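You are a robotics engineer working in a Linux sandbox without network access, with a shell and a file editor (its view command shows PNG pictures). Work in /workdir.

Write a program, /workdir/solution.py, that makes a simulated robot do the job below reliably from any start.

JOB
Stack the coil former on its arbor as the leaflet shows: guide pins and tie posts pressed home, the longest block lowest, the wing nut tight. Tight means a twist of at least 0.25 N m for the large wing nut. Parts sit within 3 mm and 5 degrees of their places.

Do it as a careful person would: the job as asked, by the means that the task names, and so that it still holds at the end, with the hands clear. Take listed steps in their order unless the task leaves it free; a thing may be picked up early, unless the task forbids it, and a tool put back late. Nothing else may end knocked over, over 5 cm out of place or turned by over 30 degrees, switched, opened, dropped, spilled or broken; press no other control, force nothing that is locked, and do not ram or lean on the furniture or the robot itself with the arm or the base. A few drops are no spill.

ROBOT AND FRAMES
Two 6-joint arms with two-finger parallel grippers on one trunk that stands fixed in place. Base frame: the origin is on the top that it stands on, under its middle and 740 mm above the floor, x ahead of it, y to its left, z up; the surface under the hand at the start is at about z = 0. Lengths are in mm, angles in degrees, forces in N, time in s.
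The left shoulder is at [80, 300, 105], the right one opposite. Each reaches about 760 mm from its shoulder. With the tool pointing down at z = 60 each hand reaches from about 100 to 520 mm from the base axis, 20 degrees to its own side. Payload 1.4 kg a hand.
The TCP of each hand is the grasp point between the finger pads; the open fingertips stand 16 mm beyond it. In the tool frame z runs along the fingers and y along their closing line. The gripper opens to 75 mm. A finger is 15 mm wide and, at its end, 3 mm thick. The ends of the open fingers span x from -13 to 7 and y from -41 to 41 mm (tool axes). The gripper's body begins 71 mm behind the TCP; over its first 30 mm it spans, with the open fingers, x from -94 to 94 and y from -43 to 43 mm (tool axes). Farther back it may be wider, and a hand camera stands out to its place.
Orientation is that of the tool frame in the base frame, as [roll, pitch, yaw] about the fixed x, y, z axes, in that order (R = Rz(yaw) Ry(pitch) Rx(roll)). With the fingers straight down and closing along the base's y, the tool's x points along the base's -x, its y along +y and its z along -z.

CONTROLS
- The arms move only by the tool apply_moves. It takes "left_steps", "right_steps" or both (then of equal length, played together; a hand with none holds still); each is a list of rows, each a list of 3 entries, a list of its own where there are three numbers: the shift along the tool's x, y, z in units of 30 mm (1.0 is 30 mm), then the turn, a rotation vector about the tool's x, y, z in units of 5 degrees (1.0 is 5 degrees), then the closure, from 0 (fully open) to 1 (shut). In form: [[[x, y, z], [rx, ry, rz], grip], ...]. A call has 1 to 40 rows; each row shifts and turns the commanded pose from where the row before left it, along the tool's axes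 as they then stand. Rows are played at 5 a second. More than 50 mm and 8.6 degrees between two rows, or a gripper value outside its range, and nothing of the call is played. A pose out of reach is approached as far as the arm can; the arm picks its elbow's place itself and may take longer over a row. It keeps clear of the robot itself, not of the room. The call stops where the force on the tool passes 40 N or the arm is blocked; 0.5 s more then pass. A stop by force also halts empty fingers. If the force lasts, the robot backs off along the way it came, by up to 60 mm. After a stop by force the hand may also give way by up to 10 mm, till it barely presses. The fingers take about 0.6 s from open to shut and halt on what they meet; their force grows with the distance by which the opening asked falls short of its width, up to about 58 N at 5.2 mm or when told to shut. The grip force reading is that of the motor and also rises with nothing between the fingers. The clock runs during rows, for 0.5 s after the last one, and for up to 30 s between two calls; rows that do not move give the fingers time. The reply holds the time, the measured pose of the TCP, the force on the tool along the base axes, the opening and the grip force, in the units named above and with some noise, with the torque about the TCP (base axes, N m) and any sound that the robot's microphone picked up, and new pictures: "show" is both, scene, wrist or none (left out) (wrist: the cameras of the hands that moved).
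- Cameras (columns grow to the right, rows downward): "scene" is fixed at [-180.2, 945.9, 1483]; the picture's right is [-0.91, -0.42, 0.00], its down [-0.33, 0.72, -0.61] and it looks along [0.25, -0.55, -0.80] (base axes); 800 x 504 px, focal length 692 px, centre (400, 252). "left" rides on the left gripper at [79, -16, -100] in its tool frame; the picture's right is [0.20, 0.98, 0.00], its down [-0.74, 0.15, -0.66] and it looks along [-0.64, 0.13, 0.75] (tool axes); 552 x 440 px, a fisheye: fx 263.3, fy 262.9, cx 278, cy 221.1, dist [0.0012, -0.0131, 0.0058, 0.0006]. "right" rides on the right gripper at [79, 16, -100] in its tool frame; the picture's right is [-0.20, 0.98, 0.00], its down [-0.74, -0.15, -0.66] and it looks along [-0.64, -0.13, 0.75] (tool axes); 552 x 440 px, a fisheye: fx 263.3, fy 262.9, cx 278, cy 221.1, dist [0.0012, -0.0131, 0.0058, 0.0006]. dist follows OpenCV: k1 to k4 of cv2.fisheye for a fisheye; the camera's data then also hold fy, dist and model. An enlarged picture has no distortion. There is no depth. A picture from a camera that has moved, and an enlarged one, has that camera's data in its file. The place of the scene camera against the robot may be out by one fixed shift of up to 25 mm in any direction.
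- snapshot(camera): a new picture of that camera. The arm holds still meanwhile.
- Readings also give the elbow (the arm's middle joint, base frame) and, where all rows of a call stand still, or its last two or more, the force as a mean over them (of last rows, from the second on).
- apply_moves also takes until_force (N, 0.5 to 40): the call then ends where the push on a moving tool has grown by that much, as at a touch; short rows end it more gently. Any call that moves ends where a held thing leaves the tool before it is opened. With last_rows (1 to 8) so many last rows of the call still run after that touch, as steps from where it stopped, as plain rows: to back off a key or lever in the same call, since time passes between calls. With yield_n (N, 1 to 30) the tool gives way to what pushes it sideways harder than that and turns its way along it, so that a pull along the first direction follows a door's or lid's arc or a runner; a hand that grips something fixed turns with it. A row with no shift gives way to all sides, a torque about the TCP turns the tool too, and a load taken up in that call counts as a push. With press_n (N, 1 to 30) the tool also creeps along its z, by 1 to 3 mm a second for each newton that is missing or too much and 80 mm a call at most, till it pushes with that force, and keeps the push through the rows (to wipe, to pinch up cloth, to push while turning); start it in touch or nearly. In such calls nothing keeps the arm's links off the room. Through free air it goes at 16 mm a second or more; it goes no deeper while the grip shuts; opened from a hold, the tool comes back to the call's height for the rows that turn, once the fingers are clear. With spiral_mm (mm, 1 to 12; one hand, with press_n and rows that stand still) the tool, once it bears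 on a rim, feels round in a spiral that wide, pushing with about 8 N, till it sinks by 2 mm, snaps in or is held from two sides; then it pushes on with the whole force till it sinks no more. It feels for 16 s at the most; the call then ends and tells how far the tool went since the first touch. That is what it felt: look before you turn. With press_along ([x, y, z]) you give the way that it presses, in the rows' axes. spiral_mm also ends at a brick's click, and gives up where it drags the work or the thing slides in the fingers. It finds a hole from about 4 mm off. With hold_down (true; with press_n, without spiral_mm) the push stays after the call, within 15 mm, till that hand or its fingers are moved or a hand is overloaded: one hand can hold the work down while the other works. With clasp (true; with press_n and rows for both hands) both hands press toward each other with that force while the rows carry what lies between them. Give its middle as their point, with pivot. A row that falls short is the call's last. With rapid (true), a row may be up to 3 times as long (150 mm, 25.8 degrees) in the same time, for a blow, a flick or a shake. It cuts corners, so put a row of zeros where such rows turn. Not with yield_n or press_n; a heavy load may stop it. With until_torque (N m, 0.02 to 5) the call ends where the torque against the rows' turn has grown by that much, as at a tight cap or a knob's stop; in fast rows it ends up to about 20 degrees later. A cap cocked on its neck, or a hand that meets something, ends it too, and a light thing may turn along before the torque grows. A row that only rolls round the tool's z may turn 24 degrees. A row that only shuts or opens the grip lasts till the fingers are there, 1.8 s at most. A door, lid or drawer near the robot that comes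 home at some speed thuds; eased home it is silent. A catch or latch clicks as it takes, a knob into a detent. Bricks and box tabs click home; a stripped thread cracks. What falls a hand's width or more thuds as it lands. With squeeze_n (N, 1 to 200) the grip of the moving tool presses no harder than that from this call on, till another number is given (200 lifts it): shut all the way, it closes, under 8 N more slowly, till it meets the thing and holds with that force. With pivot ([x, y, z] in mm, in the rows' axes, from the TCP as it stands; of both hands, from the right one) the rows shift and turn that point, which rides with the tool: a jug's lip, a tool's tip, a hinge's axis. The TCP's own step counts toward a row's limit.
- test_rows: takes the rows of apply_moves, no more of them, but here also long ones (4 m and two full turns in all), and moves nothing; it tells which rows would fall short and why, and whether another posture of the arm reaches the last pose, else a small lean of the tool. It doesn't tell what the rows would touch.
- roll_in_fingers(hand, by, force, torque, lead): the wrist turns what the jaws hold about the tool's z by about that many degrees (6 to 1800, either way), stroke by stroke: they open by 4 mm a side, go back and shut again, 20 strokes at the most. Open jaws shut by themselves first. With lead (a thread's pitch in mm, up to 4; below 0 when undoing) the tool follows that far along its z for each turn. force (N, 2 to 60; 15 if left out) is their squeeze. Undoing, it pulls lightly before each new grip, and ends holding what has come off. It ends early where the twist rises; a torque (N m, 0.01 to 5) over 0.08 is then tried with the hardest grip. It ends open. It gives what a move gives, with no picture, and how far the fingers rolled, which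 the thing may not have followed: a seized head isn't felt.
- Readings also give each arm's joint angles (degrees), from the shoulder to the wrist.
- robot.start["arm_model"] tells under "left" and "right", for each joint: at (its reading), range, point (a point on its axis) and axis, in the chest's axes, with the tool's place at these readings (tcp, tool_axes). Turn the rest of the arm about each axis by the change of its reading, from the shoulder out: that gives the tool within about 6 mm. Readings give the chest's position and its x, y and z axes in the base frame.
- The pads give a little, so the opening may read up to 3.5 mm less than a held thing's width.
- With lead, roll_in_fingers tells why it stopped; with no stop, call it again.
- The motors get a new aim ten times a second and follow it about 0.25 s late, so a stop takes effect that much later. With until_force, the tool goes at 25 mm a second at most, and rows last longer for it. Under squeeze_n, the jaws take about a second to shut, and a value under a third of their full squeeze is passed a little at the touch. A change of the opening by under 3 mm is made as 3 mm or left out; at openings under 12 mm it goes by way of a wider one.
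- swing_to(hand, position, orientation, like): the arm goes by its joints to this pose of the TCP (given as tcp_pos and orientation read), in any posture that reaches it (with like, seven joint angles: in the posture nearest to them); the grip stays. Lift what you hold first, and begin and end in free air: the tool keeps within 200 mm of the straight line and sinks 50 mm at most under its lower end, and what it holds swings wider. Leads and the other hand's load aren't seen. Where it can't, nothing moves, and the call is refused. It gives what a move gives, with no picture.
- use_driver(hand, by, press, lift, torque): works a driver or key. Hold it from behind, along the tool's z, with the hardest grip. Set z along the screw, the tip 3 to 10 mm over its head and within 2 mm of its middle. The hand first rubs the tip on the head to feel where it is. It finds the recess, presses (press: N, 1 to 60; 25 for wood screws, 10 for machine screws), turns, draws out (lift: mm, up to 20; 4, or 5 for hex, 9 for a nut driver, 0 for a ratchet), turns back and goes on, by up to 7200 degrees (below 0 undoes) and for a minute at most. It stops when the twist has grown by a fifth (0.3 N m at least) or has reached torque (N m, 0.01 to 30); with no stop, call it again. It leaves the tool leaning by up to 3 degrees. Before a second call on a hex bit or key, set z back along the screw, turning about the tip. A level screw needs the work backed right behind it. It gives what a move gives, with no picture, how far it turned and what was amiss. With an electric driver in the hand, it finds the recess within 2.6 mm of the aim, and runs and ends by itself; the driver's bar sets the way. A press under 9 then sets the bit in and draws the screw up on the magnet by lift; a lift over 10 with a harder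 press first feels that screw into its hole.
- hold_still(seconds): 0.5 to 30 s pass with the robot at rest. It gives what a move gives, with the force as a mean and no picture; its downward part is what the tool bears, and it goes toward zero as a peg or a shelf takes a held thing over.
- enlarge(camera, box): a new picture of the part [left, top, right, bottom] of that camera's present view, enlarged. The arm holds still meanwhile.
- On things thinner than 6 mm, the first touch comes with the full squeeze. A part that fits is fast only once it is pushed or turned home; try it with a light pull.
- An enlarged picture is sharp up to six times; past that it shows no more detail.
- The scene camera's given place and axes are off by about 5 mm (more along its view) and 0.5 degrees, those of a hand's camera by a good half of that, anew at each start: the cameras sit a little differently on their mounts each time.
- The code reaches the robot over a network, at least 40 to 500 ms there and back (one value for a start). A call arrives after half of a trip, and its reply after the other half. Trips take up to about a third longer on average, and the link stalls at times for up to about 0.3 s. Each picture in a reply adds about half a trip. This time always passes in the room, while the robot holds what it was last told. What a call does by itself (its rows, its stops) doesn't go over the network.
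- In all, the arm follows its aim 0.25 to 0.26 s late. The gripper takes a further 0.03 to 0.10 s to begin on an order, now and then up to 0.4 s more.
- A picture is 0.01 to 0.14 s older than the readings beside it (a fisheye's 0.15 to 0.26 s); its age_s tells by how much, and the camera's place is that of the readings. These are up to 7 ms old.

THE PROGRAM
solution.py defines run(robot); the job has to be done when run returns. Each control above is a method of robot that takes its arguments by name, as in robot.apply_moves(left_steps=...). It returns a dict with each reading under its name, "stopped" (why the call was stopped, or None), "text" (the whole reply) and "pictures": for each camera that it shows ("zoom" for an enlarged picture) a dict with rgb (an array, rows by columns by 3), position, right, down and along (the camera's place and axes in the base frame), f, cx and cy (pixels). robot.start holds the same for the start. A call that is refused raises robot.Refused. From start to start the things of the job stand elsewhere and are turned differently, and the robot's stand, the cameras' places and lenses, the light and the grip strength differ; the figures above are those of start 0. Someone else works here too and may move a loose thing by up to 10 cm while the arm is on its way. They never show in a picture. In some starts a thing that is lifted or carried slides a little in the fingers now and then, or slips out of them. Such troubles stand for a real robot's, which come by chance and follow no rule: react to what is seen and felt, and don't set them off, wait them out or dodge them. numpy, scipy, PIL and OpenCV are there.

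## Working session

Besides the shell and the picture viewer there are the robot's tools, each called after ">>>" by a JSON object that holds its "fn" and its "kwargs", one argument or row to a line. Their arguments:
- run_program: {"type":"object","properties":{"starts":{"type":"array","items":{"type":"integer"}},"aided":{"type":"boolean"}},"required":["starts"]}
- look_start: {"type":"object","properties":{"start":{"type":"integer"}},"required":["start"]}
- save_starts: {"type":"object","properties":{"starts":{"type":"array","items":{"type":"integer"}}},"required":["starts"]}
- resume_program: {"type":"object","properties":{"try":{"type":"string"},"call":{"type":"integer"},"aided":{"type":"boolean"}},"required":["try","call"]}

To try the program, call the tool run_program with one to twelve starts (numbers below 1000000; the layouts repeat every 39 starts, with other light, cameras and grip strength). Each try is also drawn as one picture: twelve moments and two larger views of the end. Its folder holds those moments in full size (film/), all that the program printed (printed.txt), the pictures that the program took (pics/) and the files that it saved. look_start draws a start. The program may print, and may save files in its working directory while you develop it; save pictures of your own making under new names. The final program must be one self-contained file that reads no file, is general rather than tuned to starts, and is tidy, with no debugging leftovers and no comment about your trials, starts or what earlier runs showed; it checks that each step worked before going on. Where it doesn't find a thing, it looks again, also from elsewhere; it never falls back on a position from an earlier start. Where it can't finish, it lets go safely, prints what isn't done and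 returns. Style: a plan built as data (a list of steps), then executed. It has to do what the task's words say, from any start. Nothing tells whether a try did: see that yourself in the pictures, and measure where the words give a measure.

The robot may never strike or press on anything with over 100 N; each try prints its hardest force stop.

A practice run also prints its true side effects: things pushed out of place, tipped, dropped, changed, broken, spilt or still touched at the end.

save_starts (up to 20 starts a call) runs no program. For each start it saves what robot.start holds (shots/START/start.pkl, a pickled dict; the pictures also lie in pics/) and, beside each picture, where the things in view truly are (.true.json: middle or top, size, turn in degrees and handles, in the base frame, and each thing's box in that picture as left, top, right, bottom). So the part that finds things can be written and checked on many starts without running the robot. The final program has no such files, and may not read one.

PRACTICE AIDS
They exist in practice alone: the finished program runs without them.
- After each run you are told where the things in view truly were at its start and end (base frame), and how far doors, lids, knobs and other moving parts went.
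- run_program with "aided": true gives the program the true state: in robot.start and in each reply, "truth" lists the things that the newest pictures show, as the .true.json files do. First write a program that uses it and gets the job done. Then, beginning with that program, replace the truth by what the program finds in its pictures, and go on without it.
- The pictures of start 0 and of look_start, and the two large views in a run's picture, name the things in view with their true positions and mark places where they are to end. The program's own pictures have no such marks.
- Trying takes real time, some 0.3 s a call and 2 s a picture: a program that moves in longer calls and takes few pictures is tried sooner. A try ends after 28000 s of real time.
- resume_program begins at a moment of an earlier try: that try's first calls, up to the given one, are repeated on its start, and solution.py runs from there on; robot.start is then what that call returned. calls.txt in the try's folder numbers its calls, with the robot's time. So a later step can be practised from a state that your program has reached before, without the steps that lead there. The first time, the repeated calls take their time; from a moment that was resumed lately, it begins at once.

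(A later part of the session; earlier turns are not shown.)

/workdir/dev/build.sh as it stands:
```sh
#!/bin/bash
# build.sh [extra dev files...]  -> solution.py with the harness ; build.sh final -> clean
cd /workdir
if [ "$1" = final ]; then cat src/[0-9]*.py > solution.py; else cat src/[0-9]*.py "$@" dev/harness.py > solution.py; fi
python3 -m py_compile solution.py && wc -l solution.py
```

```bash
cd /workdir; cat src/85_steps.py src/90_plan.py
```

```text
# -------------------------------------------------------------------------------------------- seating the parts

HOLE_DEPTH = 10.0
PIN_TOPS = 108 - HOLE_DEPTH
LEAN = 1.4                              # how far a pin's top may be off for a hole to find it
THREAD = 99.0                           # the height at which the thread takes the nut
TIGHT = 0.55                            # N m: well over what is asked, as the arm's friction is in the reading
STALL = 0.3
STROKE = 97.0                           # as far as a hand can swing round the nut
PITCH = 1.5


def height(hand, seat):
    """How far the hand's load is above its seat."""
    return (inverse(seat) @ hand.load)[Z, 3]


def off_centre(hand, seat):
    return norm(where(inverse(seat) @ hand.load)[:2])


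def holding_at(hand, seat, heights):
    """The tool's poses that have the load so far above its seat."""
    return shift(z=heights) @ seat @ inverse(hand.hold)


def dip(hand, seat, rim, depth, sway):
    """Lift the load clear of a rim and lower it so far past it.  The wrist sways first, which frees sticking joints."""
    tools = holding_at(hand, seat, rim + np.array([10, 3, -depth]))
    axis = joint_axes(links(hand.joints, hand.side), hand.side)[4] @ tools[0, :3, :3]
    hand.line(tools[0] @ twist([0, 0, 0, *sway * axis]), *tools[1:], pace=GENTLE, free=False, rest=1)


def aim_anew(hand, seat, aim, attempt):
    """Move the aim against the side on which the load has come down beside its seat; less with each attempt."""
    miss = where(inverse(seat) @ hand.load)[:2].clip(-4, 4)
    return aim @ shift(*-miss * max(1 / (attempt + 2), 0.3))


def rub(hand, seat, radius):
    """Slide the load round in a narrowing spiral under a light push, so that it drops past what it has caught on."""
    share, level = np.linspace(0, 1, 57), height(hand, seat)
    reach, angle = radius * np.minimum(7 * share, 1.1 * (1 - share)), 7 * math.pi * share
    tools = shift(reach * np.cos(angle), reach * np.sin(angle)) @ holding_at(hand, seat, level - 1)
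    strain = deflection(hand.joints, hand.side, (0, 0, -3), carry(seat, (0, 0, level)))
    hand.follow(hand.model.joints(tools), radius / 2.5, free=False, strain=strain, rest=0)
    hand.push(holding_at(hand, seat, height(hand, seat)), (0, 0, 0), where(seat))


def nudge(hand, tool):
    """Move the tool sideways to a place close by, aiming against each miss that friction leaves."""
    aim = tool
    for _ in range(5):
        hand.line(aim, pace=GENTLE, free=False, rest=1)
        miss = where(hand.pose - tool)[:2]
        if norm(miss) < 0.6:
            return
        aim = shift(*-0.5 * miss.clip(-2, 2)) @ aim


def swing(hand, axis, tool, angles, pace, rest=0, **options):
    """Take the hand round an axis from one angle to another, which count from this pose of the tool."""
    path = hand.model.joints(about(axis, np.linspace(*angles, 10)[1:]) @ tool)
    hand.follow(path, pace, free=False, rest=rest, rapid=pace > TRAVEL, **options)


def stroke(hand, axis, tool, start, briskly, enough):
    """Grip the nut at the start angle and turn it toward zero; where it stalls, go on bit by bit up to enough torque.

    Returns the angle and the torque reached, and whether the fingers kept a proper hold.
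    """
    if start < STROKE - 8:
        swing(hand, axis, tool, (STROKE, start), TRAVEL)
    hand.prepare_grip(0)
    try:
        swing(hand, axis, tool, (start, 0), BRISK if briskly else 14, until_torque=STALL)
        end, trials = 0, 0
    except Setback:
        end, trials = yaw_of(hand.pose @ inverse(tool)), 3
    while end > -17 and abs(hand.torque[Z]) < enough and (trials > 0 or abs(hand.torque[Z]) > 0.6 * STALL):
        end, trials = end - np.clip((enough + 0.15 - abs(hand.torque[Z])) / STIFFNESS[-1] / RAD, 1.5, 3), trials - 1
        with contextlib.suppress(Setback):
            hand.follow([hand.model.joints(about(axis, end) @ tool)], free=False, rest=0)
    torque, has_held = abs(hand.torque[Z]), hand.opening > 15
    with contextlib.suppress(Setback):
        hand.relax()
    hand.prepare_grip(OPEN)
    return end, torque, has_held


class Builder(Handler):
    """Seats the parts on the arbor."""

    def present(self, step):
        """Fetch the step's part and hold it over its seat, in sight of both cameras."""
        hand, placing = self.fetch(step)
        seat = placing.seat
        above = hand.model.joints(holding_at(hand, seat, step.rim + np.array([25, 18, 10])))
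        self.park(hand.partner)
        self.go(hand, above[np.argmax(np.minimum(leeway(above), 3))])
        self.check_grip(hand)
        way_down = hand.model.joints(holding_at(hand, seat, np.linspace(step.rim, placing.low, 4)))
        self.watch(hand, carry(seat, (0, 0, step.rim + 5)), way_down)
        self.sight_load(hand, watched=True)
        return hand, placing

    def enter_hole(self, hand, seat):
        """Lower a pin or a post into the mouth of its hole; where it catches, rub it in, or lift it and aim anew."""
        def is_seen_inside():
            self.sight_load(hand, watched=True)
            return height(hand, seat) < -1.5 and off_centre(hand, seat) < 1.3

        aim = seat
        for attempt in range(6):
            dip(hand, aim, 0, 5, 3 * (-1) ** attempt)
            aim = aim_anew(hand, seat, aim, attempt)
            if hand.snapped or is_seen_inside():
                return
            level = height(hand, seat)
            if off_centre(hand, seat) < 2 or attempt % 2:
                rub(hand, seat, 3)
                if hand.snapped or height(hand, seat) < level - 4.5 or is_seen_inside() or off_centre(hand, seat) < 0.6:
                    return
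        raise Setback(f"the {hand.held.kind.name} does not go into its hole")

    def pass_rim(self, hand, seat, rim):
        """Lower the load over the end of the shaft, or of the pins, which may lean; where it catches, aim anew."""
        aim, whim = seat, np.random.default_rng(self.setbacks)
        for attempt in range(10 if rim == SHAFT else 3 + self.setbacks):
            if rim == SHAFT:
                dip(hand, aim @ shift(*whim.normal(0, 0.1 * attempt, 2)), rim, 11, 3 * (-1) ** attempt)
                aim = aim_anew(hand, seat, aim, attempt)
            else:
                dip(hand, seat @ turn(Z, attempt // 2 * 2.2 * (-1) ** attempt), rim, 11, 0)
            self.check_grip(hand)
            if height(hand, seat) > rim - 6 and attempt % 4 == 3:
                rub(hand, seat, 3)
            if height(hand, seat) < rim - 6:
                return
            if attempt % 2 == 0:
                dip(hand, seat, rim, -2.5, 0)
                self.sight_load(hand, watched=True)
        raise Setback(f"the {hand.held.kind.name} does not go on")

    def sight_seated(self, thing, seat, heights, hands, enough=0.4):
        """See how high, and how far turned, a part sits on the arbor; returns the height."""
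        kind, shape = thing.kind, thing.kind.shape
        target = carry(seat, shape.middle + (0, 0, np.mean(heights)))
        views = [self.true_view(hand, target, 130 + np.ptp(heights), shift(*target)) for hand in hands]
        guesses = []
        for level in heights:
            turns_freely = kind is NUT or abs(level - PIN_TOPS) < 2
            guesses += [shift(z=level) @ seat @ turn(Z, by)
                        for by in (np.arange(-90, 90, 250 / shape.radius) if turns_freely else (0,))]
        start, spread = shift(z=np.mean(heights)) @ seat, (0.7, 0.7, 5 + np.ptp(heights), 2, 2, 200)
        found = join(shape, start, shift(*target), spread, views, guesses, 2, self.blockers(thing))
        if found.support < enough:
            raise Setback(f"the {kind.name} does not show on the arbor")
        thing.pose = found.pose
        return (inverse(seat) @ found.pose)[Z, 3]

    def is_home(self, thing, seat, step, start, enough=0.4):
        """Whether a part that was let go at the height start now sits where it should."""
        heights = np.arange(step.home - 2, max(start, step.home) + 3, 2.5)
        thing.placed = self.sight_seated(thing, seat, heights, self.hands, enough) < step.home + step.slack
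        if thing.placed and thing.kind is not NUT:
            thing.pose = shift(z=step.home) @ seat
        return thing.placed

    def leave(self, hand, step, seat):
        """Let the load go; unless it has snapped home, see that it has sunk to its place."""
        thing, start = hand.held, height(hand, seat)
        self.let_go(hand).pose = shift(z=step.home) @ seat
        thing.placed = hand.snapped
        self.withdraw(hand)
        if not thing.placed and not self.is_home(thing, seat, step, start):
            raise Setback(f"the {step.kind.name} sits too high")

    def press_in(self, step):
        """Set a pin or a post in its hole, and press harder and harder till it is heard to snap home."""
        hand = self.holder()
        if not hand and any(self.depth(step, thing.pose) > 1 for thing in self.spare(step.kind)):
            hand = self.seize(self.choose(step))
        elif not (hand and hand.snapped):
            hand, placing = self.present(step)
            self.enter_hole(hand, placing.seat)
        seat = shift(*carry(self.arbor.pose, (step.x, 0, 0))) @ turn(Z, yaw_of(hand.load))
        pressed = holding_at(hand, seat, step.home)
        for force in (9, 18, 26, 34):
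            if not hand.snapped:
                hand.push(pressed, (0, 0, -force), where(seat))
        hand.push(pressed, (0, 0, 0), where(seat))
        if not hand.snapped:
            raise Setback(f"the {step.kind.name} does not snap in")
        self.leave(hand, step, seat)

    def roomiest(self, thing, tools, moves, opening, bonus):
        """The hand, and the one of these tool poses, with the most room to work at a thing on the arbor."""
        bonus = bonus + np.random.default_rng(self.setbacks).uniform(0, 3 * self.setbacks, len(tools))
        ways = {hand: self.room(hand, [thing]).best_way(tools, moves, opening, bonus) for hand in self.hands}
        hand = max(ways, key=lambda hand: ways[hand][0])
        if ways[hand][1] is None:
            raise Setback(f"no hand has room at the {thing.kind.name}")
        return hand, tools[ways[hand][1]]

    def leaning_pins(self):
        """Look at the seated guide pins from two sides; returns those that lean too far, each with its pose."""
        arbor, views, leaning = self.arbor.pose, [], []
        target = carry(arbor, (0, 0, PIN_TOPS / 2))
        for hand in self.hands:
            self.park(hand)
        for hand in self.hands:
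            diagonal = arbor[:3, X] - hand.side * arbor[:3, Y]
            self.go(hand, Space(self, hand).vantage(target, (220, 260, 300), lambda joints, sight: (
                abs(steepness(sight) - 25 - 3 * self.setbacks) + 50 * abs(sight @ diagonal)
                + 0.05 * norm(joints - REST)), self.bodies()), OPEN)
            views.append(self.true_view(hand, target, 190, shift(*target)))
        for pin in self.all(PIN):
            foot = pin.pose @ shift(z=HOLE_DEPTH / 2)
            guesses = [foot @ turn(X, a) @ turn(Y, b) @ shift(z=-HOLE_DEPTH / 2)
                       for a, b in itertools.product(np.linspace(-3, 3, 5), repeat=2)]
            found = best_of(fit(PIN.shape, pin.pose, foot, (0.3, 0.3, 0.3, 3, 3, 0.01), views, self.bodies([pin]),
                                guess=guess) for guess in guesses)
            if found.support > 0.5 and norm(found.pose[:2, Z] - arbor[:2, Z]) * PIN_TOPS > LEAN:
                leaning.append((pin, found.pose))
        return leaning

    def set_upright(self, pin, pose, excess):
        """Take a seated pin that stands at this pose by its top, and turn it upright and by a share further."""
        headings, leans = grid(np.arange(0, 360, 10), np.arange(20, 71, 10))
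        tools, opening = pose @ shift(z=101) @ tool_pose(headings, leans) @ shift(z=-10), ajar(PIN, 16)
        hand, tool = self.roomiest(pin, tools, shift(z=(0, 0, 20, ABOVE)), [0] + 3 * [opening], -abs(leans - 45) / 10)
        self.park(hand.partner)
        self.go(hand, hand.model.joints(shift(z=ABOVE) @ tool), opening)
        for rise in (15, 0):
            self.true_view(hand, pin.middle, 190, tool)
            hand.line(shift(z=rise) @ tool, pace=GENTLE)
        hand.grip(0)
        if abs(hand.opening - PIN.width) > 3:
            raise Setback("the fingers did not close well on the leaning pin")
        grip = inverse(pose) @ tool @ shift(*where(inverse(tool) @ hand.pose) * (1, 0, 1))
        nudge(hand, between(pose, pin.pose, [1 + excess])[0] @ grip)
        hand.prepare_grip(opening)
        self.withdraw(hand)

    def right_pins(self, _step=None):
        """Set the guide pins upright till neither is seen to lean too far; aim further past upright in each round."""
        for excess in (0.1, 0.4, 0.7, 1.0, 0.5):
            leaning = self.leaning_pins()
            if not leaning:
                return
            for pin, pose in leaning:
                self.set_upright(pin, pose, excess)

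    def stack(self, step):
        """Thread a part over the shaft, and over the guide pins if it goes so low, and lower it to its place."""
        hand, placing = self.present(step)
        for rim in (SHAFT, PIN_TOPS):
            if rim > step.home:
                self.pass_rim(hand, placing.seat, rim)
        level = height(hand, placing.seat)
        if level > placing.low + 3:
            self.slide(hand, shift(z=level) @ placing.seat, placing.low + 1 - level)
        self.leave(hand, step, placing.seat)

    def inspect_seat(self, thing, step):
        """Look from two sides whether a part is on the step's seat; it is lost if it doesn't show there."""
        seat = self.arbor.pose @ shift(step.x)
        target = carry(seat, (0, 0, step.home + 2 * step.kind.shape.middle[Z] + 2))
        thing.pose, self.last_seen = None, target
        for hand in self.hands:
            self.park(hand)
        for hand in self.hands:
            with contextlib.suppress(Setback):
                self.go(hand, Space(self, hand).vantage(target, (220, 260, 300), lambda joints, sight: (
                    abs(steepness(sight) - 25 - 5 * self.setbacks) + 0.05 * norm(joints - REST)), self.bodies()), OPEN)
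        with contextlib.suppress(Setback):
            self.is_home(thing, seat, step, step.rim, enough=0.5)

    def free(self, hand):
        """Get an empty hand away from whatever it is round or next to."""
        if hand.closure == 1:
            hand.prepare_grip(min(hand.opening + 14, OPEN))
        if Space(self, hand, floor=0).clearance(hand.joints, hand.opening) < 8:
            self.withdraw(hand)

    def recover(self, step):
        """After a setback: ease the arms, get the empty hands clear, and find out where the step's parts are."""
        for hand in self.hands:
            hand.relax()
            if hand.has_dropped:
                self.mislay(self.let_go(hand))
            if not hand.held:
                self.free(hand)
        hand = self.holder()
        if hand:
            depth = self.depth(step, hand.load)
            if step.kind.is_flat and depth > SHAFT - PIN_TOPS - 7:
                self.lift(hand, step)
                self.put_down(hand, plan_regrasp(self, hand, step))
                self.right_pins()
            elif self.setbacks % (6 if step.kind is PIN else 3) == 0 and not depth:
                self.put_down(hand, plan_regrasp(self, hand, step))
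            return
        doubtful = [thing for thing in self.spare(step.kind) if self.depth(step, thing.pose)]
        if self.last_seen is not None and norm((self.last_seen - carry(self.arbor.pose, (step.x, 0, 0)))[:2]) < 30:
            doubtful += self.lost(step.kind)
        if doubtful:
            self.inspect_seat(doubtful[0], step)
        if self.lost(step.kind):
            self.find_lost()

    def plan_turning(self, nut, step):
        """The hand that turns the nut, and its pose at the end of a stroke for a nut at height zero."""
        axis = self.arbor.pose
        headings, leans = grid(np.arange(0, 360, 10), np.arange(10, 56, 5))
        tools = shift(*where(axis)) @ shift(z=20) @ turn(Z, headings) @ [pinch(lean, 5) for lean in leans]
        moves = np.vstack([about(axis, *grid(np.linspace(-20, STROKE + 3, 4), (step.home, THREAD + 2))),
                           about(axis, [STROKE / 2], THREAD + 25)])
        return self.roomiest(nut, tools, moves, OPEN, -abs(leans - 20) / 2)

    def screw_down(self, step):
        """Turn the nut tight in strokes of about a quarter turn, gripping its neck and its wings' tips by turns."""
        nut, axis = self.all(NUT)[0], self.arbor.pose
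        hand, tool = self.plan_turning(nut, step)
        level, stalls, unseen = min((inverse(axis) @ nut.pose)[Z, 3], THREAD), 0, math.inf
        self.park(hand.partner)
        self.go(hand, hand.model.joints(about(axis, STROKE / 2, level + 25) @ tool), OPEN)
        self.true_view(hand, nut.middle, 150, nut.pose)
        hand.line(about(axis, STROKE / 2, level) @ tool)
        end = STROKE / 2
        for _ in range(40):
            start, briskly = STROKE, level > step.home + 0.9 and not stalls
            must_look = unseen >= 3 or not briskly
            swing(hand, axis, shift(z=level) @ tool, (end, STROKE), BRISK if briskly else TRAVEL, rest=2 * must_look)
            if must_look:
                seen = self.sight_seated(nut, axis, level + np.array([-2, 0, 2]), [hand])
                level += 0.3 * np.clip(seen - level, -3, 3)
                start, unseen = min((yaw_of(nut.pose) - yaw_of(tool, Y) - 25) % 90 + 25, STROKE), 0
            enough = TIGHT - 0.05 * stalls
            end, torque, has_held = stroke(hand, axis, shift(z=level) @ tool, start, briskly, enough)
            level -= PITCH * (start - end) / 360
            unseen += 1 if end == 0 and has_held else math.inf
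            if torque >= enough and level < step.home + step.slack:
                return self.withdraw(hand)
            stalls += torque > STALL
            if stalls > 3:
                break
        raise Setback("the nut does not get tight on the stack")

    def retire(self, step):
        """Lay down whatever is still held for this step, and take both hands clear."""
        with contextlib.suppress(Setback):
            if self.holder() and not self.depth(step, self.holder().load):
                self.put_down(self.holder(), plan_regrasp(self, self.holder(), step))
        for hand in self.hands * 3:                     # an arm that is stopped on its way tries again
            with contextlib.suppress(Setback):
                if hand.held:
                    self.let_go(hand)
                self.free(hand)
                self.park(hand)
# -------------------------------------------------------------------------------------------------------- plan

ATTEMPTS = 12                           # at one step


def pressed(kind, x):
    return Step(Builder.press_in, kind, x, rim=0, free=-HOLE_DEPTH, home=-HOLE_DEPTH, slack=-math.inf)


def stacked(kind, home):
    return Step(Builder.stack, kind, 0, rim=SHAFT, free=max(home, 70), home=home, slack=2.5)


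ASSEMBLY = [
    pressed(PIN, -20), pressed(PIN, 20),
    stacked(PLATE, 0), stacked(RED, 5),
    stacked(PLATE, 17), stacked(YELLOW, 22),
    stacked(PLATE, 34), stacked(GREEN, 39),
    stacked(PLATE, 51), stacked(BLUE, 56),
    stacked(PLATE, 68), stacked(WHITE, 73),
    stacked(PLATE, 85),
    pressed(POST, -70), pressed(POST, 70),
    Step(Builder.stack, NUT, 0, rim=SHAFT, free=109, home=THREAD, slack=8),
    Step(Builder.screw_down, NUT, 0, rim=THREAD, free=90, home=90, slack=2.5),
]
CLEARING = [replace(step, action=functools.partial(Builder.move_in_time, earlier=ASSEMBLY[2:n]))
            for n, step in enumerate(ASSEMBLY[:-1]) if step.kind not in (PIN, PLATE)]
PLAN = [*ASSEMBLY[:2], *CLEARING, replace(ASSEMBLY[1], action=Builder.right_pins), *ASSEMBLY[2:]]


def carry_out(builder, step):
    """Do one step, trying again in other ways after a setback."""
    placed = lambda: sum(thing.placed for thing in builder.things)
    before = placed()
    for builder.setbacks in range(ATTEMPTS):
        try:
            if builder.setbacks:
                builder.recover(step)
            if placed() == before:
                step.action(builder, step)
            return
        except (Setback, ValueError, cv2.error) as setback:
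            print(f"Setback: {setback}.")
    raise Setback(f"the {step.kind.name} was given up")


def run(robot):
    builder, todo = Builder(robot), list(PLAN)
    try:
        builder.get_ready()
        while todo:
            carry_out(builder, todo[0])
            todo.pop(0)
        print("The coil former is stacked and its nut is tight.")
    except Setback as setback:
        left = [f"{step.action.__name__} {step.kind.name}" for step in ASSEMBLY if any(step is each for each in todo)]
        print(f"Stopped: {setback}. Not done: {', '.join(left)}.")
    builder.retire((todo or PLAN)[0])
```

```bash
cd /workdir; cat src/75_grasps.py; ls tries | tail -20; 
```

```text
# ----------------------------------------------------------------------------------------------- choosing grips

ABOVE = 40.0                            # a hand looks at a thing from so far above its grip
CRAMPED = 3.0                           # a way to lift a thing that rates lower has little room


@dataclass
class Step:
    """One part and its seat.  Heights are those of the part's foot above the arbor's base."""
    action: object
    kind: Kind
    x: float                            # along the base
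    rim: float                          # where it first meets the arbor
    free: float                         # at or below which it may be let go
    home: float                         # where it ends
    slack: float                        # how much higher it may be seen and still count as there


@dataclass
class Grasp:
    rating: float
    hand: Hand = None
    thing: Thing = None
    grip: np.ndarray = None             # the tool in the thing's frame
    width: float = None                 # between the pads
    opening: float = None               # on the way there
    sidestep: np.ndarray = (0, 0, 0)    # the tool's shift from the grip above, just before it gets down to the thing
    shove: np.ndarray = None            # the motion, where the thing is to be pushed and not lifted


@dataclass
class Placing:
    rating: float
    seat: np.ndarray = None             # the thing's pose at height zero
    low: float = None                   # how far down the hand can take it


def spins(kind):
    return turn(Z, np.arange(0, 360, kind.spin))


def most_upright(tools):
    """Which of these tool poses points down most, with the fingers most level."""
    return np.argmin(tools[:, Z, Z] + 2 * abs(tools[:, Z, Y]))


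def ajar(kind, by):
    return min(kind.width + by, OPEN)


def picking_space(world, hand, thing, without=()):
    """The room for taking a thing up; what it lies on counts as the floor."""
    level = bottom(thing.kind, thing.pose)
    stands = thing.kind.long_axis == Z and thing.pose[Z, Z] > 0.9 or level > 25
    return world.room(hand, without, 0 if stands else min(level, 0.85 * level))


def plan_placing(space, arbor, step, grip):
    """How a hand with this grip best puts the part on the arbor."""
    seats = arbor @ shift(step.x) @ spins(step.kind)
    opening = ajar(step.kind, 8)
    crosswise = -4 * abs((seats @ grip)[:, :3, Y] @ arbor[:3, Y]) * (step.kind is PIN)
    rating, n = space.best_way(seats @ grip, shift(z=np.linspace(step.free, step.rim + 10, 4)), opening, crosswise)
    if n is None:
        return Placing(rating)
    low = step.free
    for height in np.arange(step.home, step.free, 3)[::-1]:
        joints = space.hand.model.joints(shift(z=height) @ seats[n] @ grip)
        if leeway(joints) < 3 or space.clearance(joints, opening) < 4:
            break
        low = height
    return Placing(rating - 0.3 * (low - step.home), seats[n], low)


def plan_picking(space, thing, grip, rise):
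    """How a hand best takes this grip on a thing that is then to rise by so much."""
    kind = thing.kind
    grips = spins(kind) @ grip
    tools = thing.pose @ grips
    fingers_open = gripper(round(ajar(kind, 14)))
    fits = np.array([fingers_open.distance(carry(inverse(each), kind.shape.cloud)).min() > 1.5 for each in grips])
    level = np.where(fits & (abs(tools[:, Z, Y]) < 0.3), -30 * abs(tools[:, Z, Y]), -np.inf)
    rating, n = space.best_way(tools, shift(z=np.linspace(0, rise, 4)), ajar(kind, 20), level)
    return Grasp(rating) if n is None else Grasp(rating, space.hand, thing, grips[n], kind.width, ajar(kind, 18))


def plan_moving(world, thing, guided=False):
    """How a lying thing is best lifted just to be moved; for that the fingers may be askew, or come in at a slant.

    Guided fingers come down beside the grip, and then step toward it till one of them slides along what is there.
    """
    skews, spares, asides = ((0,), (10,), (12, -12)) if guided else (range(-30, 31, 15), (18, 26, 10), (0,))
    half, skew, roll, lean = grid((0, 180), skews, range(-20, 21, 10), range(-45, 61, 15))
    whim = np.random.default_rng(world.setbacks).uniform(0, 3 * world.setbacks, len(half))
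    bonus = whim - (abs(skew) + abs(roll)) / 2 - abs(lean) / 10
    best = Grasp(-np.inf)
    for hand in world.hands:
        space = picking_space(world, hand, thing, [thing] * guided)
        for (point, quarter, width), spare, aside in itertools.product(thing.kind.chords, spares, asides):
            if quarter and aside:
                continue
            centre, opening = carry(thing.pose, point), min(width + spare, OPEN)
            frame = shift(*centre) @ turn(Z, yaw_of(thing.pose, thing.kind.long_axis) + quarter) @ shift(y=aside)
            depth = min(4, centre[Z] - space.floor + 0.5)
            pinches = {each: (pinch(each, depth), pinch(each, 2.5)) for each in set(lean)}
            tools = (frame @ turn(Z, half + skew) @ turn(X, roll)
                     @ [pinches[each][int(rolled != 0)] for each, rolled in zip(lean, roll)])
            rating, n = space.best_way(tools, shift(z=np.linspace(0, ABOVE, 4)), opening, bonus, best.rating)
            if n is not None:
                best = Grasp(rating, hand, thing, inverse(thing.pose) @ tools[n], width, opening,
                             -aside * frame[:3, Y] @ tools[n, :3, :3])
    return best


def shoves(world, thing):
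    """The ways to push a lying thing, as (merit, where the fingertips begin, how they move).

    A flat thing is drawn along by its top; a round one would roll from under that, and is pushed from behind.
    """
    kind, cloud = thing.kind, carry(thing.pose, thing.kind.shape.cloud)
    others = np.vstack([surface(world.bodies([thing])), FEET, MAST])
    inward = unit(where(world.arbor.pose) - thing.middle)
    for angle in range(0, 360, 20):
        way = turn(Z, yaw_of(thing.pose, kind.long_axis) + angle)[:3, X]
        if kind.is_flat:
            spot, move, merit = (*thing.middle[:2], cloud[:, Z].max()), 45 * way, 14 * way @ inward
        else:
            behind = thing.middle + way * (((cloud - thing.middle) @ way).min() - 16)
            spot, move = (*behind[:2], cloud[:, Z].min() + 2), 70 * way
            merit = 8 * min(cdist(spot + np.outer(np.linspace(0, 1, 8), move), others).min(), 10)
        yield merit + cdist(cloud[::3] + move, others).min(), spot, move


def plan_shoving(world, thing):
    """How a lying thing is best pushed into the open with the shut fingertips."""
    _, spot, move = max(shoves(world, thing), key=lambda shove: shove[0])
    heading, lean, roll = grid(range(0, 360, 15), range(-30, 46, 15), (-15, 0, 15))
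    tools = shift(*spot) @ turn(Z, heading) @ turn(X, roll) @ [pinch(each, 1) for each in lean]
    whim = np.random.default_rng(world.setbacks).uniform(0, 3 * world.setbacks, len(tools))
    moves = np.array([shift(*share * move[:2], rise) for share in (0, 0.5, 1) for rise in (0, ABOVE)])
    best = Grasp(-np.inf)
    for hand in world.hands:
        space = picking_space(world, hand, thing, [thing])
        rating, n = space.best_way(tools, moves, 0, whim - abs(roll) / 5 - abs(lean) / 10, best.rating)
        if n is not None:
            best = Grasp(rating, hand, thing, inverse(thing.pose) @ tools[n], 0, 20, shove=shift(*move))
    return best


def plan_freeing(world, thing):
    """How a lying thing is best got out of where it is; close by the socket, a finger slides down along its wall."""
    best = plan_moving(world, thing)
    gap = SOCKET.shape.distance(carry(inverse(world.arbor.pose) @ thing.pose, thing.kind.shape.cloud)).min()
    if best.rating < CRAMPED and gap < 8:
        guided = plan_moving(world, thing, guided=True)
        best = guided if guided.rating > best.rating + 6 else best
    if best.hand is None or best.rating < -10 and thing.kind.is_flat and bottom(thing.kind, thing.pose) < 10:
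        best = max(best, plan_shoving(world, thing), key=lambda way: way.rating)
    return best


def plan_regrasp(world, hand, step):
    """A free place on the table where this hand can lay its load, so that it can be taken with a better grip."""
    kind = hand.held.kind
    rests = np.vstack([rest @ (turn(Z, (0, 180)) if kind is NUT else spins(kind)) for rest in kind.rests])
    tilt = resting(kind.shape, rests[most_upright(rests @ inverse(hand.hold))])
    corners = hand.shape.corners
    tilt = shift(z=max(0, *(6 * (corners[:, Z] < 0) - carry(tilt @ inverse(hand.hold), corners)[:, Z]))) @ tilt
    x, y, yaw = grid(np.arange(120, 521, 40), np.arange(-480, 481, 40), np.arange(0, 360, 30))
    spots = shift(x, y) @ turn(Z, yaw) @ tilt
    here = world.room(hand)
    points = surface(world.bodies())
    gaps = cdist(where(spots[::12])[:, :2], points[points[:, Z] < 60][::3, :2]).min(1).repeat(12) - kind.shape.radius
    spots = spots[(gaps > 15) & (y > world.bench[0, Y] + 120)]
    rises = shift(z=np.linspace(0, ABOVE, 3))
    room = leeway(hand.model.joints(rises[:, None] @ spots @ inverse(hand.hold))).min(0)
    bonus = np.where(room > 5, np.minimum(room, 15) - norm(where(spots) - where(world.arbor.pose)) / 100, -np.inf)
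    spaces = {taker: world.room(taker) for taker in world.hands}
    ends = [(plan_placing(spaces[taker], world.arbor.pose, step, grip).rating, taker, grip)
            for taker in world.hands for grip in kind.grips]
    for rating, taker, grip in sorted(ends, key=lambda end: -end[0]):
        grips = spins(kind) @ grip
        grip = grips[most_upright(tilt @ grips)]
        for _ in range(8 if np.isfinite(rating) else 0):
            rating, n = spaces[taker].best_way(spots @ grip, rises, ajar(kind, 20), bonus)
            if n is None:
                break
            if here.best_way(spots[[n]] @ inverse(hand.hold), rises, min(hand.opening + 16, OPEN))[1] is not None:
                return spots[n]
            bonus[n] = -np.inf
    raise Setback(f"there is no place to take the {kind.name} anew")

ls: cannot access 'tries': No such file or directory
```

```bash
cd /workdir; cat src/80_handling.py
```

```text
# ---------------------------------------------------------------------------------------------------- handling

IN_HAND = (2, 0.7, 2, 1, 4, 1)          # how far a held thing may be from where it was, in the tool frame
POOR = -15.0                            # a grip that rates lower is worth a detour


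class Handler(World):
    """Takes parts up and brings them to the arbor."""

    def spare(self, kind):
        """The things of this kind that are known and not yet in place."""
        return [thing for thing in self.all(kind) if thing.pose is not None and not thing.placed]

    def holder(self):
        return next((hand for hand in self.hands if hand.held), None)

    def depth(self, step, pose):
        """How far past the step's rim a part at this pose has gone onto the arbor; zero if it is elsewhere."""
        x, y, z = where(inverse(self.arbor.pose @ shift(step.x)) @ pose)
        return max(step.rim - z, 0.0) if math.hypot(x, y) < 8 and z > step.home - 8 else 0.0

    @contextlib.contextmanager
    def foreseeing(self, steps):
        """Plan as if these steps were done."""
        parts = [Thing(step.kind, self.arbor.pose @ shift(step.x, 0, step.home), True) for step in steps]
        self.things += parts
        try:
            yield
        finally:
            self.things = [thing for thing in self.things if thing not in parts]

    def choose(self, step):
        """The best grip on a part for this step, of those that also suit the arbor."""
        things = [thing for thing in self.spare(step.kind) if self.depth(step, thing.pose)] or self.spare(step.kind)
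        whim = np.random.default_rng(self.setbacks)
        options = []
        for hand in self.hands:
            space = self.room(hand, things)
            options += [(plan_placing(space, self.arbor.pose, step, grip).rating - norm(where(grip)[:2]) / 3
                         + whim.uniform(0, 3 * self.setbacks), hand, grip) for grip in step.kind.grips]
        spaces = {(hand, thing): picking_space(self, hand, thing, [thing]) for hand in self.hands for thing in things}
        best = Grasp(-np.inf)
        for rating, hand, grip in sorted(options, key=lambda option: -option[0]):
            for thing in things if rating + 15 > best.rating else ():
                grasp = plan_picking(spaces[hand, thing], thing, grip, max(ABOVE, self.depth(step, thing.pose) + 10))
                grasp.rating += rating - norm(thing.middle - arm_base(hand.side)) / 40
                best = max(best, grasp, key=lambda grasp: grasp.rating)
        return best

    def look_again(self, hand, thing):
        """Bring a loose thing's pose up to date from close by; it is lost if it should show and doesn't."""
        view, blockers = self.closeup(hand, thing.middle, 170), self.blockers(thing)
        if thing.kind is PIN and thing.pose[Z, Z] > 0.9:
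            found = self.locate_pin(thing.pose, view, blockers, 9)
        else:
            found = self.locate(thing.kind, thing.pose, view, blockers, 0.48)
        if not found and view.expect(thing.kind.shape, thing.pose, blockers)[3] < 0.6:
            return
        if not found:
            self.mislay(thing)
            raise Setback(f"the {thing.kind.name} is no longer where it was")
        thing.pose = found.pose

    def mislay(self, thing):
        """Forget where a thing is; with a pin that stood in its block, also the block and the other pin."""
        block = self.all(PIN_BLOCK)[0]
        self.last_seen = thing.middle
        if thing.kind is PIN and block.pose is not None and norm(where(thing.pose) - where(block.pose)) < 32:
            for each in (block, *self.spare(PIN)):
                each.pose = None
        thing.pose = None

    def hover(self, grasp):
        """Look at the thing from above its grip; returns the tool's pose for the grip."""
        if grasp.hand is None:
            raise Setback("the part does not lie where it can be gripped")
        hand, thing, kind = grasp.hand, grasp.thing, grasp.thing.kind
        self.park(hand.partner)
        planned = thing.pose @ grasp.grip
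        self.go(hand, hand.model.joints(shift(z=ABOVE) @ planned), grasp.opening)
        self.look_again(hand, thing)
        tools = thing.pose @ spins(kind) @ grasp.grip
        tool = tools[np.argmin(abs(tools - planned)[:, :3, :3].sum((1, 2)))]
        if strides(np.array([planned, tool]))[0] > 40 or norm(where(tool) - where(planned)) > 10 + 2 * self.setbacks:
            raise Setback(f"the {kind.name} lies otherwise than it did")
        return tool

    def shove(self, grasp):
        """Push a thing along the table with the shut fingertips."""
        hand, thing, tool = grasp.hand, grasp.thing, self.hover(grasp)
        hand.prepare_grip(0)
        hand.line(shift(z=20) @ tool, tool, pace=GENTLE, free=False)
        push = deflection(hand.joints, hand.side, (0, 0, -5 * thing.kind.is_flat), where(tool))
        if (hand.pose - tool)[Z, 3] < 8:
            thing.pose, tool = grasp.shove @ [thing.pose, tool]
            hand.line(tool, pace=GENTLE, free=False, strain=push)
        hand.line(shift(z=ABOVE) @ tool, free=False)
        hand.grip(grasp.opening)
        self.look_again(hand, thing)

    def seize(self, grasp):
        """Go down to the thing and shut the fingers on it."""
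        hand, thing, lane = grasp.hand, grasp.thing, self.hover(grasp)
        tool = lane @ shift(*grasp.sidestep)
        hand.line(*shift(z=(20, 15, 15)) @ [lane, lane, tool], tool, pace=GENTLE, free=not any(grasp.sidestep))
        if norm(where(hand.pose) - where(tool)) > 1.8:
            hand.line(tool)
        hand.grip(0)
        if not thing.kind.width - 4.5 < hand.opening < (grasp.width + grasp.opening) / 2:
            hand.prepare_grip(grasp.opening)
            hand.line(shift(z=ABOVE) @ tool)
            self.mislay(thing)
            raise Setback(f"the fingers did not close well on the {thing.kind.name}")
        hand.held, hand.hold, hand.snapped = thing, inverse(tool) @ thing.pose, False
        return hand

    def slide(self, hand, start, rise):
        """Move the load straight up or down from a pose, in stages so that the arm is not wound up if it catches;
        returns whether it got there."""
        for stage in np.linspace(0, rise, math.ceil(abs(rise) / 22) + 1)[1:]:
            tool = shift(z=stage) @ start @ inverse(hand.hold)
            for _ in range(3):
                hand.line(tool, pace=GENTLE, free=False, rest=0)
                self.check_grip(hand)
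                if (tool - hand.pose)[Z, 3] * np.sign(rise) < 7:
                    break
                hand.relax()
                hand.line(shift(z=-28 * np.sign(rise)) @ tool, pace=GENTLE, free=False, rest=0)
            else:
                return False
        return True

    def lift(self, hand, step):
        """Raise the load off the table, or off the arbor, and see how it sits in the fingers."""
        depth = self.depth(step, hand.load)
        if depth and not self.slide(hand, hand.load, depth + 10):
            self.let_go(hand)
            raise Setback(f"the {step.kind.name} sticks on the arbor")
        if bottom(step.kind, hand.load) < 35:
            hand.line(shift(z=ABOVE) @ hand.pose)
        self.sight_load(hand)

    def check_grip(self, hand):
        if hand.has_dropped:
            raise Setback(f"the {hand.held.kind.name} slipped out of the fingers")

    def true_view(self, hand, point, span, frame):
        """An enlarged view whose pose is corrected by the arbor: first with all that is on it, then by itself."""
        view, arbor = self.closeup(hand, point, span), self.arbor.pose
        placed = [thing for thing in self.things if thing.placed and thing.kind is not NUT]
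        slack, depths = 3.5, (0, -9, 9)
        view.doubt = np.diag(np.repeat((slack, 0.4), 3) ** 2)
        for parts, tilt in ((placed, 0.01), ([], 0.4)):
            shape = assembled(*((part.kind, *where(inverse(arbor) @ part.pose)[::2].round()) for part in parts))
            blockers, spread = self.blockers(self.arbor, *parts), np.repeat((slack, tilt), 3)
            guesses = align(shape, shift(*np.outer(view.pose[:3, Z], depths)) @ arbor, 2.7 * slack, [view], blockers)
            found = best_of(fit(shape, arbor, frame, spread, [view], blockers, guess=guess) for guess in guesses)
            if found.support > 0.4:
                correction, slack, depths = arbor @ inverse(found.pose), 0.8, (0,)
                view.pose = correction @ view.pose
                view.doubt = inverse(found.rows.T @ found.rows + np.diag(1 / spread ** 2)) + 0.3 ** 2 * np.eye(6)
                hand.model.offset = hand.model.offset + where(correction @ frame - frame)
        return view

    def sight_load(self, hand, watched=False):
        """See how the thing sits in the fingers; with the other hand watching, against the arbor."""
        self.check_grip(hand)
        kind = hand.held.kind
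        middle = carry(hand.load, kind.shape.middle)
        views = ([self.true_view(each, middle, 150, hand.pose) for each in self.hands] if watched
                 else [self.closeup(hand, middle, 150)])
        fits, blockers = [], self.blockers(hand.held)
        for slack, enough in ((1, 0.6), (3, 0.4)):
            tilts = np.arange(-4 * slack, 4 * slack + 1) * 70 / kind.shape.radius
            rolls = np.arange(1 - slack, slack) * 10 if kind is NUT else (0,)
            depths = (0,) if watched or kind is NUT else np.arange(1 - slack, slack, 2) * 3
            guesses = [shift(*views[0].pose[:3, Z] * depth) @ hand.pose @ turn(Y, tilt) @ hand.hold @ turn(Z, roll)
                       for tilt in tilts[abs(tilts) < 12 * slack] for roll in rolls for depth in depths]
            spread = np.multiply(IN_HAND, [slack, 1, slack, len(rolls), slack, len(rolls)])
            fits.append(join(kind.shape, hand.load, hand.pose, spread, views, guesses, 3 * slack, blockers))
            found = best_of(fits)
            if found.support > enough:
                hand.hold = inverse(hand.pose) @ found.pose
                return
        raise Setback(f"the {kind.name} does not show well in the fingers")

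    def withdraw(self, hand, distance=55.0):
        """Take the open fingers away from what they are round: upward or backward, whichever has more room."""
        space, ways = Space(self, hand, floor=0), []
        for share in np.linspace(0, 1, 5):
            way = unit((1 - share) * np.array([0, 0, 1.0]) - share * hand.pose[:3, Z])
            path = hand.model.joints(shift(*np.outer(way, np.linspace(0, distance, 8)[1:])) @ hand.pose)
            path = path[np.minimum.accumulate(leeway(path)) > 1]
            gaps = np.array([space.clearance(joints, hand.opening) for joints in path])
            ways.append((np.where(gaps < 2, 20 * (gaps - 2), 5 + gaps.clip(max=10)).sum(), path))
        hand.follow([hand.joints, *max(ways, key=lambda way: way[0])[1]], SLOW)

    def let_go(self, hand):
        thing = hand.held
        thing.pose, hand.held = hand.load, None
        hand.prepare_grip(min(hand.opening + 14, OPEN))
        return thing

    def put_down(self, hand, pose):
        thing, tool = hand.held, pose @ inverse(hand.hold)
        self.park(hand.partner)
        self.go(hand, hand.model.joints(shift(z=ABOVE) @ tool))
        self.check_grip(hand)
        hand.line(shift(z=-2) @ tool, pace=GENTLE, free=False)
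        self.let_go(hand).pose = shift(z=-bottom(thing.kind, pose)) @ pose
        hand.line(shift(z=ABOVE) @ tool)
        self.look_again(hand, thing)

    def move_out(self, grasp, step, earlier=()):
        """Lay a part where it can be gripped well for its step, also once the earlier steps are done."""
        if grasp.shove is not None:
            return self.shove(grasp)
        hand = self.seize(grasp)
        hand.line(shift(z=ABOVE) @ hand.pose)
        self.check_grip(hand)
        with self.foreseeing(earlier):
            pose = plan_regrasp(self, hand, step)
        self.put_down(hand, pose)

    def move_in_time(self, step, earlier):
        """Move the step's parts away from the arbor if the earlier steps would leave little room to grip them."""
        if self.holder():
            self.put_down(self.holder(), plan_regrasp(self, self.holder(), step))
        if self.lost(step.kind):
            raise Setback(f"the {step.kind.name} is not found")
        for thing in self.spare(step.kind):
            if norm(thing.middle - where(self.arbor.pose)) < 220:
                with self.foreseeing(earlier):
                    later = plan_moving(self, thing).rating
                now = plan_freeing(self, thing) if later < CRAMPED else Grasp(later)
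                if now.rating > later + 2:
                    self.move_out(now, step, earlier)

    def make_room(self, step, grasp):
        """Move a part for this step into the open if that is much easier than this grasp; returns whether it was."""
        lying = [thing for thing in self.spare(step.kind) if thing.middle[Z] < 40]
        rough = max((plan_freeing(self, thing) for thing in lying), key=lambda way: way.rating, default=grasp)
        if rough.rating > grasp.rating + 25:
            self.move_out(rough, step)
            return True
        if grasp.hand is None and lying:
            self.mislay(lying[0])
            raise Setback(f"no {step.kind.name} lies within reach")
        return False

    def fetch(self, step):
        """Get the step's part into a hand that can seat it; returns the hand and how."""
        for _ in range(5):
            hand = self.holder()
            if hand is None:
                grasp = self.choose(step)
                if grasp.rating < POOR and self.make_room(step, grasp):
                    continue
                hand = self.seize(grasp)
            self.lift(hand, step)
            placing = plan_placing(self.room(hand), self.arbor.pose, step, inverse(hand.hold))
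            if placing.seat is not None:
                return hand, placing
            self.put_down(hand, plan_regrasp(self, hand, step))
        raise Setback(f"the {step.kind.name} was not got into a good grip")

    def watch(self, hand, target, postures):
        """Put the other hand's camera where it sees the target from another side than this hand's does.

        This hand is going to take the postures, the first of them while it is watched.
        """
        def sameness(sight):
            """How little this line of sight adds; a pin has to be seen from the side, and apart from the shaft."""
            if hand.held.kind is not PIN:
                return abs(sight @ own)
            level, apart = unit(sight * (1, 1, 0)), (0.65, 0.85)[self.setbacks % 2]
            return abs(level @ own) + 3 * (apart - abs(level @ self.arbor.pose[:3, Y])).clip(0)

        watcher = hand.partner
        tool = hand.model.tool(postures[0])
        own = unit(target - where(tool @ hand.model.lens()))
        blockers = self.bodies() + [(hand.shape, shift(z=rise) @ tool, 3) for rise in (-3, 15)]
        space = Space(self, watcher, others=[hand.joints, *postures])
        steep = (30, 48, 14)[self.setbacks % 3]
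        posture = space.vantage(target, (180, 215, 250, 300), lambda joints, sight: (
            abs(steepness(sight) - steep) + 50 * sameness(sight) + 0.05 * norm(joints - watcher.joints)), blockers)
        self.go(watcher, posture, OPEN)
```

```bash
cd /workdir; dev/build.sh final; ls; ls runs 2>/dev/null | tail -30; cat dev/harness.py | head -80
```

```text
2375 solution.py
__pycache__
dev
pics
runs
shots
solution.py
src
src_021
src_023
src_024
src_027
src_029
src_030
src_031
src_032
src_033
src_039
start0
tmp
037_start543
037_start545
038_start283
038_start367
038_start428
038_start510
038_start517
038_start525
038_start530
038_start539
038_start540
038_start541
038_start556
038_start584
039_start585
039_start587
039_start589
039_start591
039_start593
039_start596
039_start604
039_start605
039_start606
039_start619
039_start621
039_start623
040_start587
040_start623
041_start587
041_start623

# ---- dev harness (not part of the final program)
import pickle, time, traceback, builtins, os
np.set_printoptions(precision=2, suppress=True, linewidth=200)
WALL_LIMIT = globals().get('WALL_LIMIT', 1500)
class TimeUp(BaseException): pass
class Recorder:
    def __init__(s, robot):
        s._r = robot; s.Refused = robot.Refused; s.start = robot.start; s.log = [('start', {}, s.slim(robot.start))]; s.t = robot.start['t']; s.t0 = time.time()
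    def slim(s, r):
        r = dict(r); r['pictures'] = {k: {a: b for a, b in p.items() if a != 'rgb'} for k, p in (r.get('pictures') or {}).items()}
        r['wall'] = time.time()
        return r
    def __getattr__(s, name):
        def call(**k):
            if time.time() - s.t0 > WALL_LIMIT or os.path.exists('/workdir/tmp/STOP'): raise TimeUp()
            try: r = getattr(s._r, name)(**k)
            except s.Refused as e:
                s.log.append((name, k, 'REFUSED ' + str(e))); print('REFUSED', name, e); raise
            s.log.append((name, k, s.slim(r))); s.t = r.get('t', s.t)
            if r.get('stopped'): print('STOPPED', r['stopped'][:90])
            if r.get('heard'): print('HEARD', r['heard'])
            if len(s.log) % 50 == 0: pickle.dump(s.log, open('log.pkl', 'wb'))
            return r
        return call
NOTES = []
def print(*a):
    NOTES.append('%d %.0fs ' % (len(REC.log) - 1, REC.t) + ' '.join(str(x) for x in a))
    with open('notes.txt', 'a') as f: f.write(NOTES[-1] + '\n')
_run = run
def run(robot):
    global REC
    REC = Recorder(robot); t0 = time.time(); c0 = time.process_time()
    try: _run(REC)
    except TimeUp: print('TIME UP')
    except Exception: print(traceback.format_exc()); builtins.print('CRASH')
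    finally:
        pickle.dump(REC.log, open('log.pkl', 'wb'))
        builtins.print(NOTES[-1][:160] if NOTES else '', '| setbacks', sum('Setback' in n for n in NOTES), '| wall', round(time.time() - t0), 'cpu', round(time.process_time() - c0))
```

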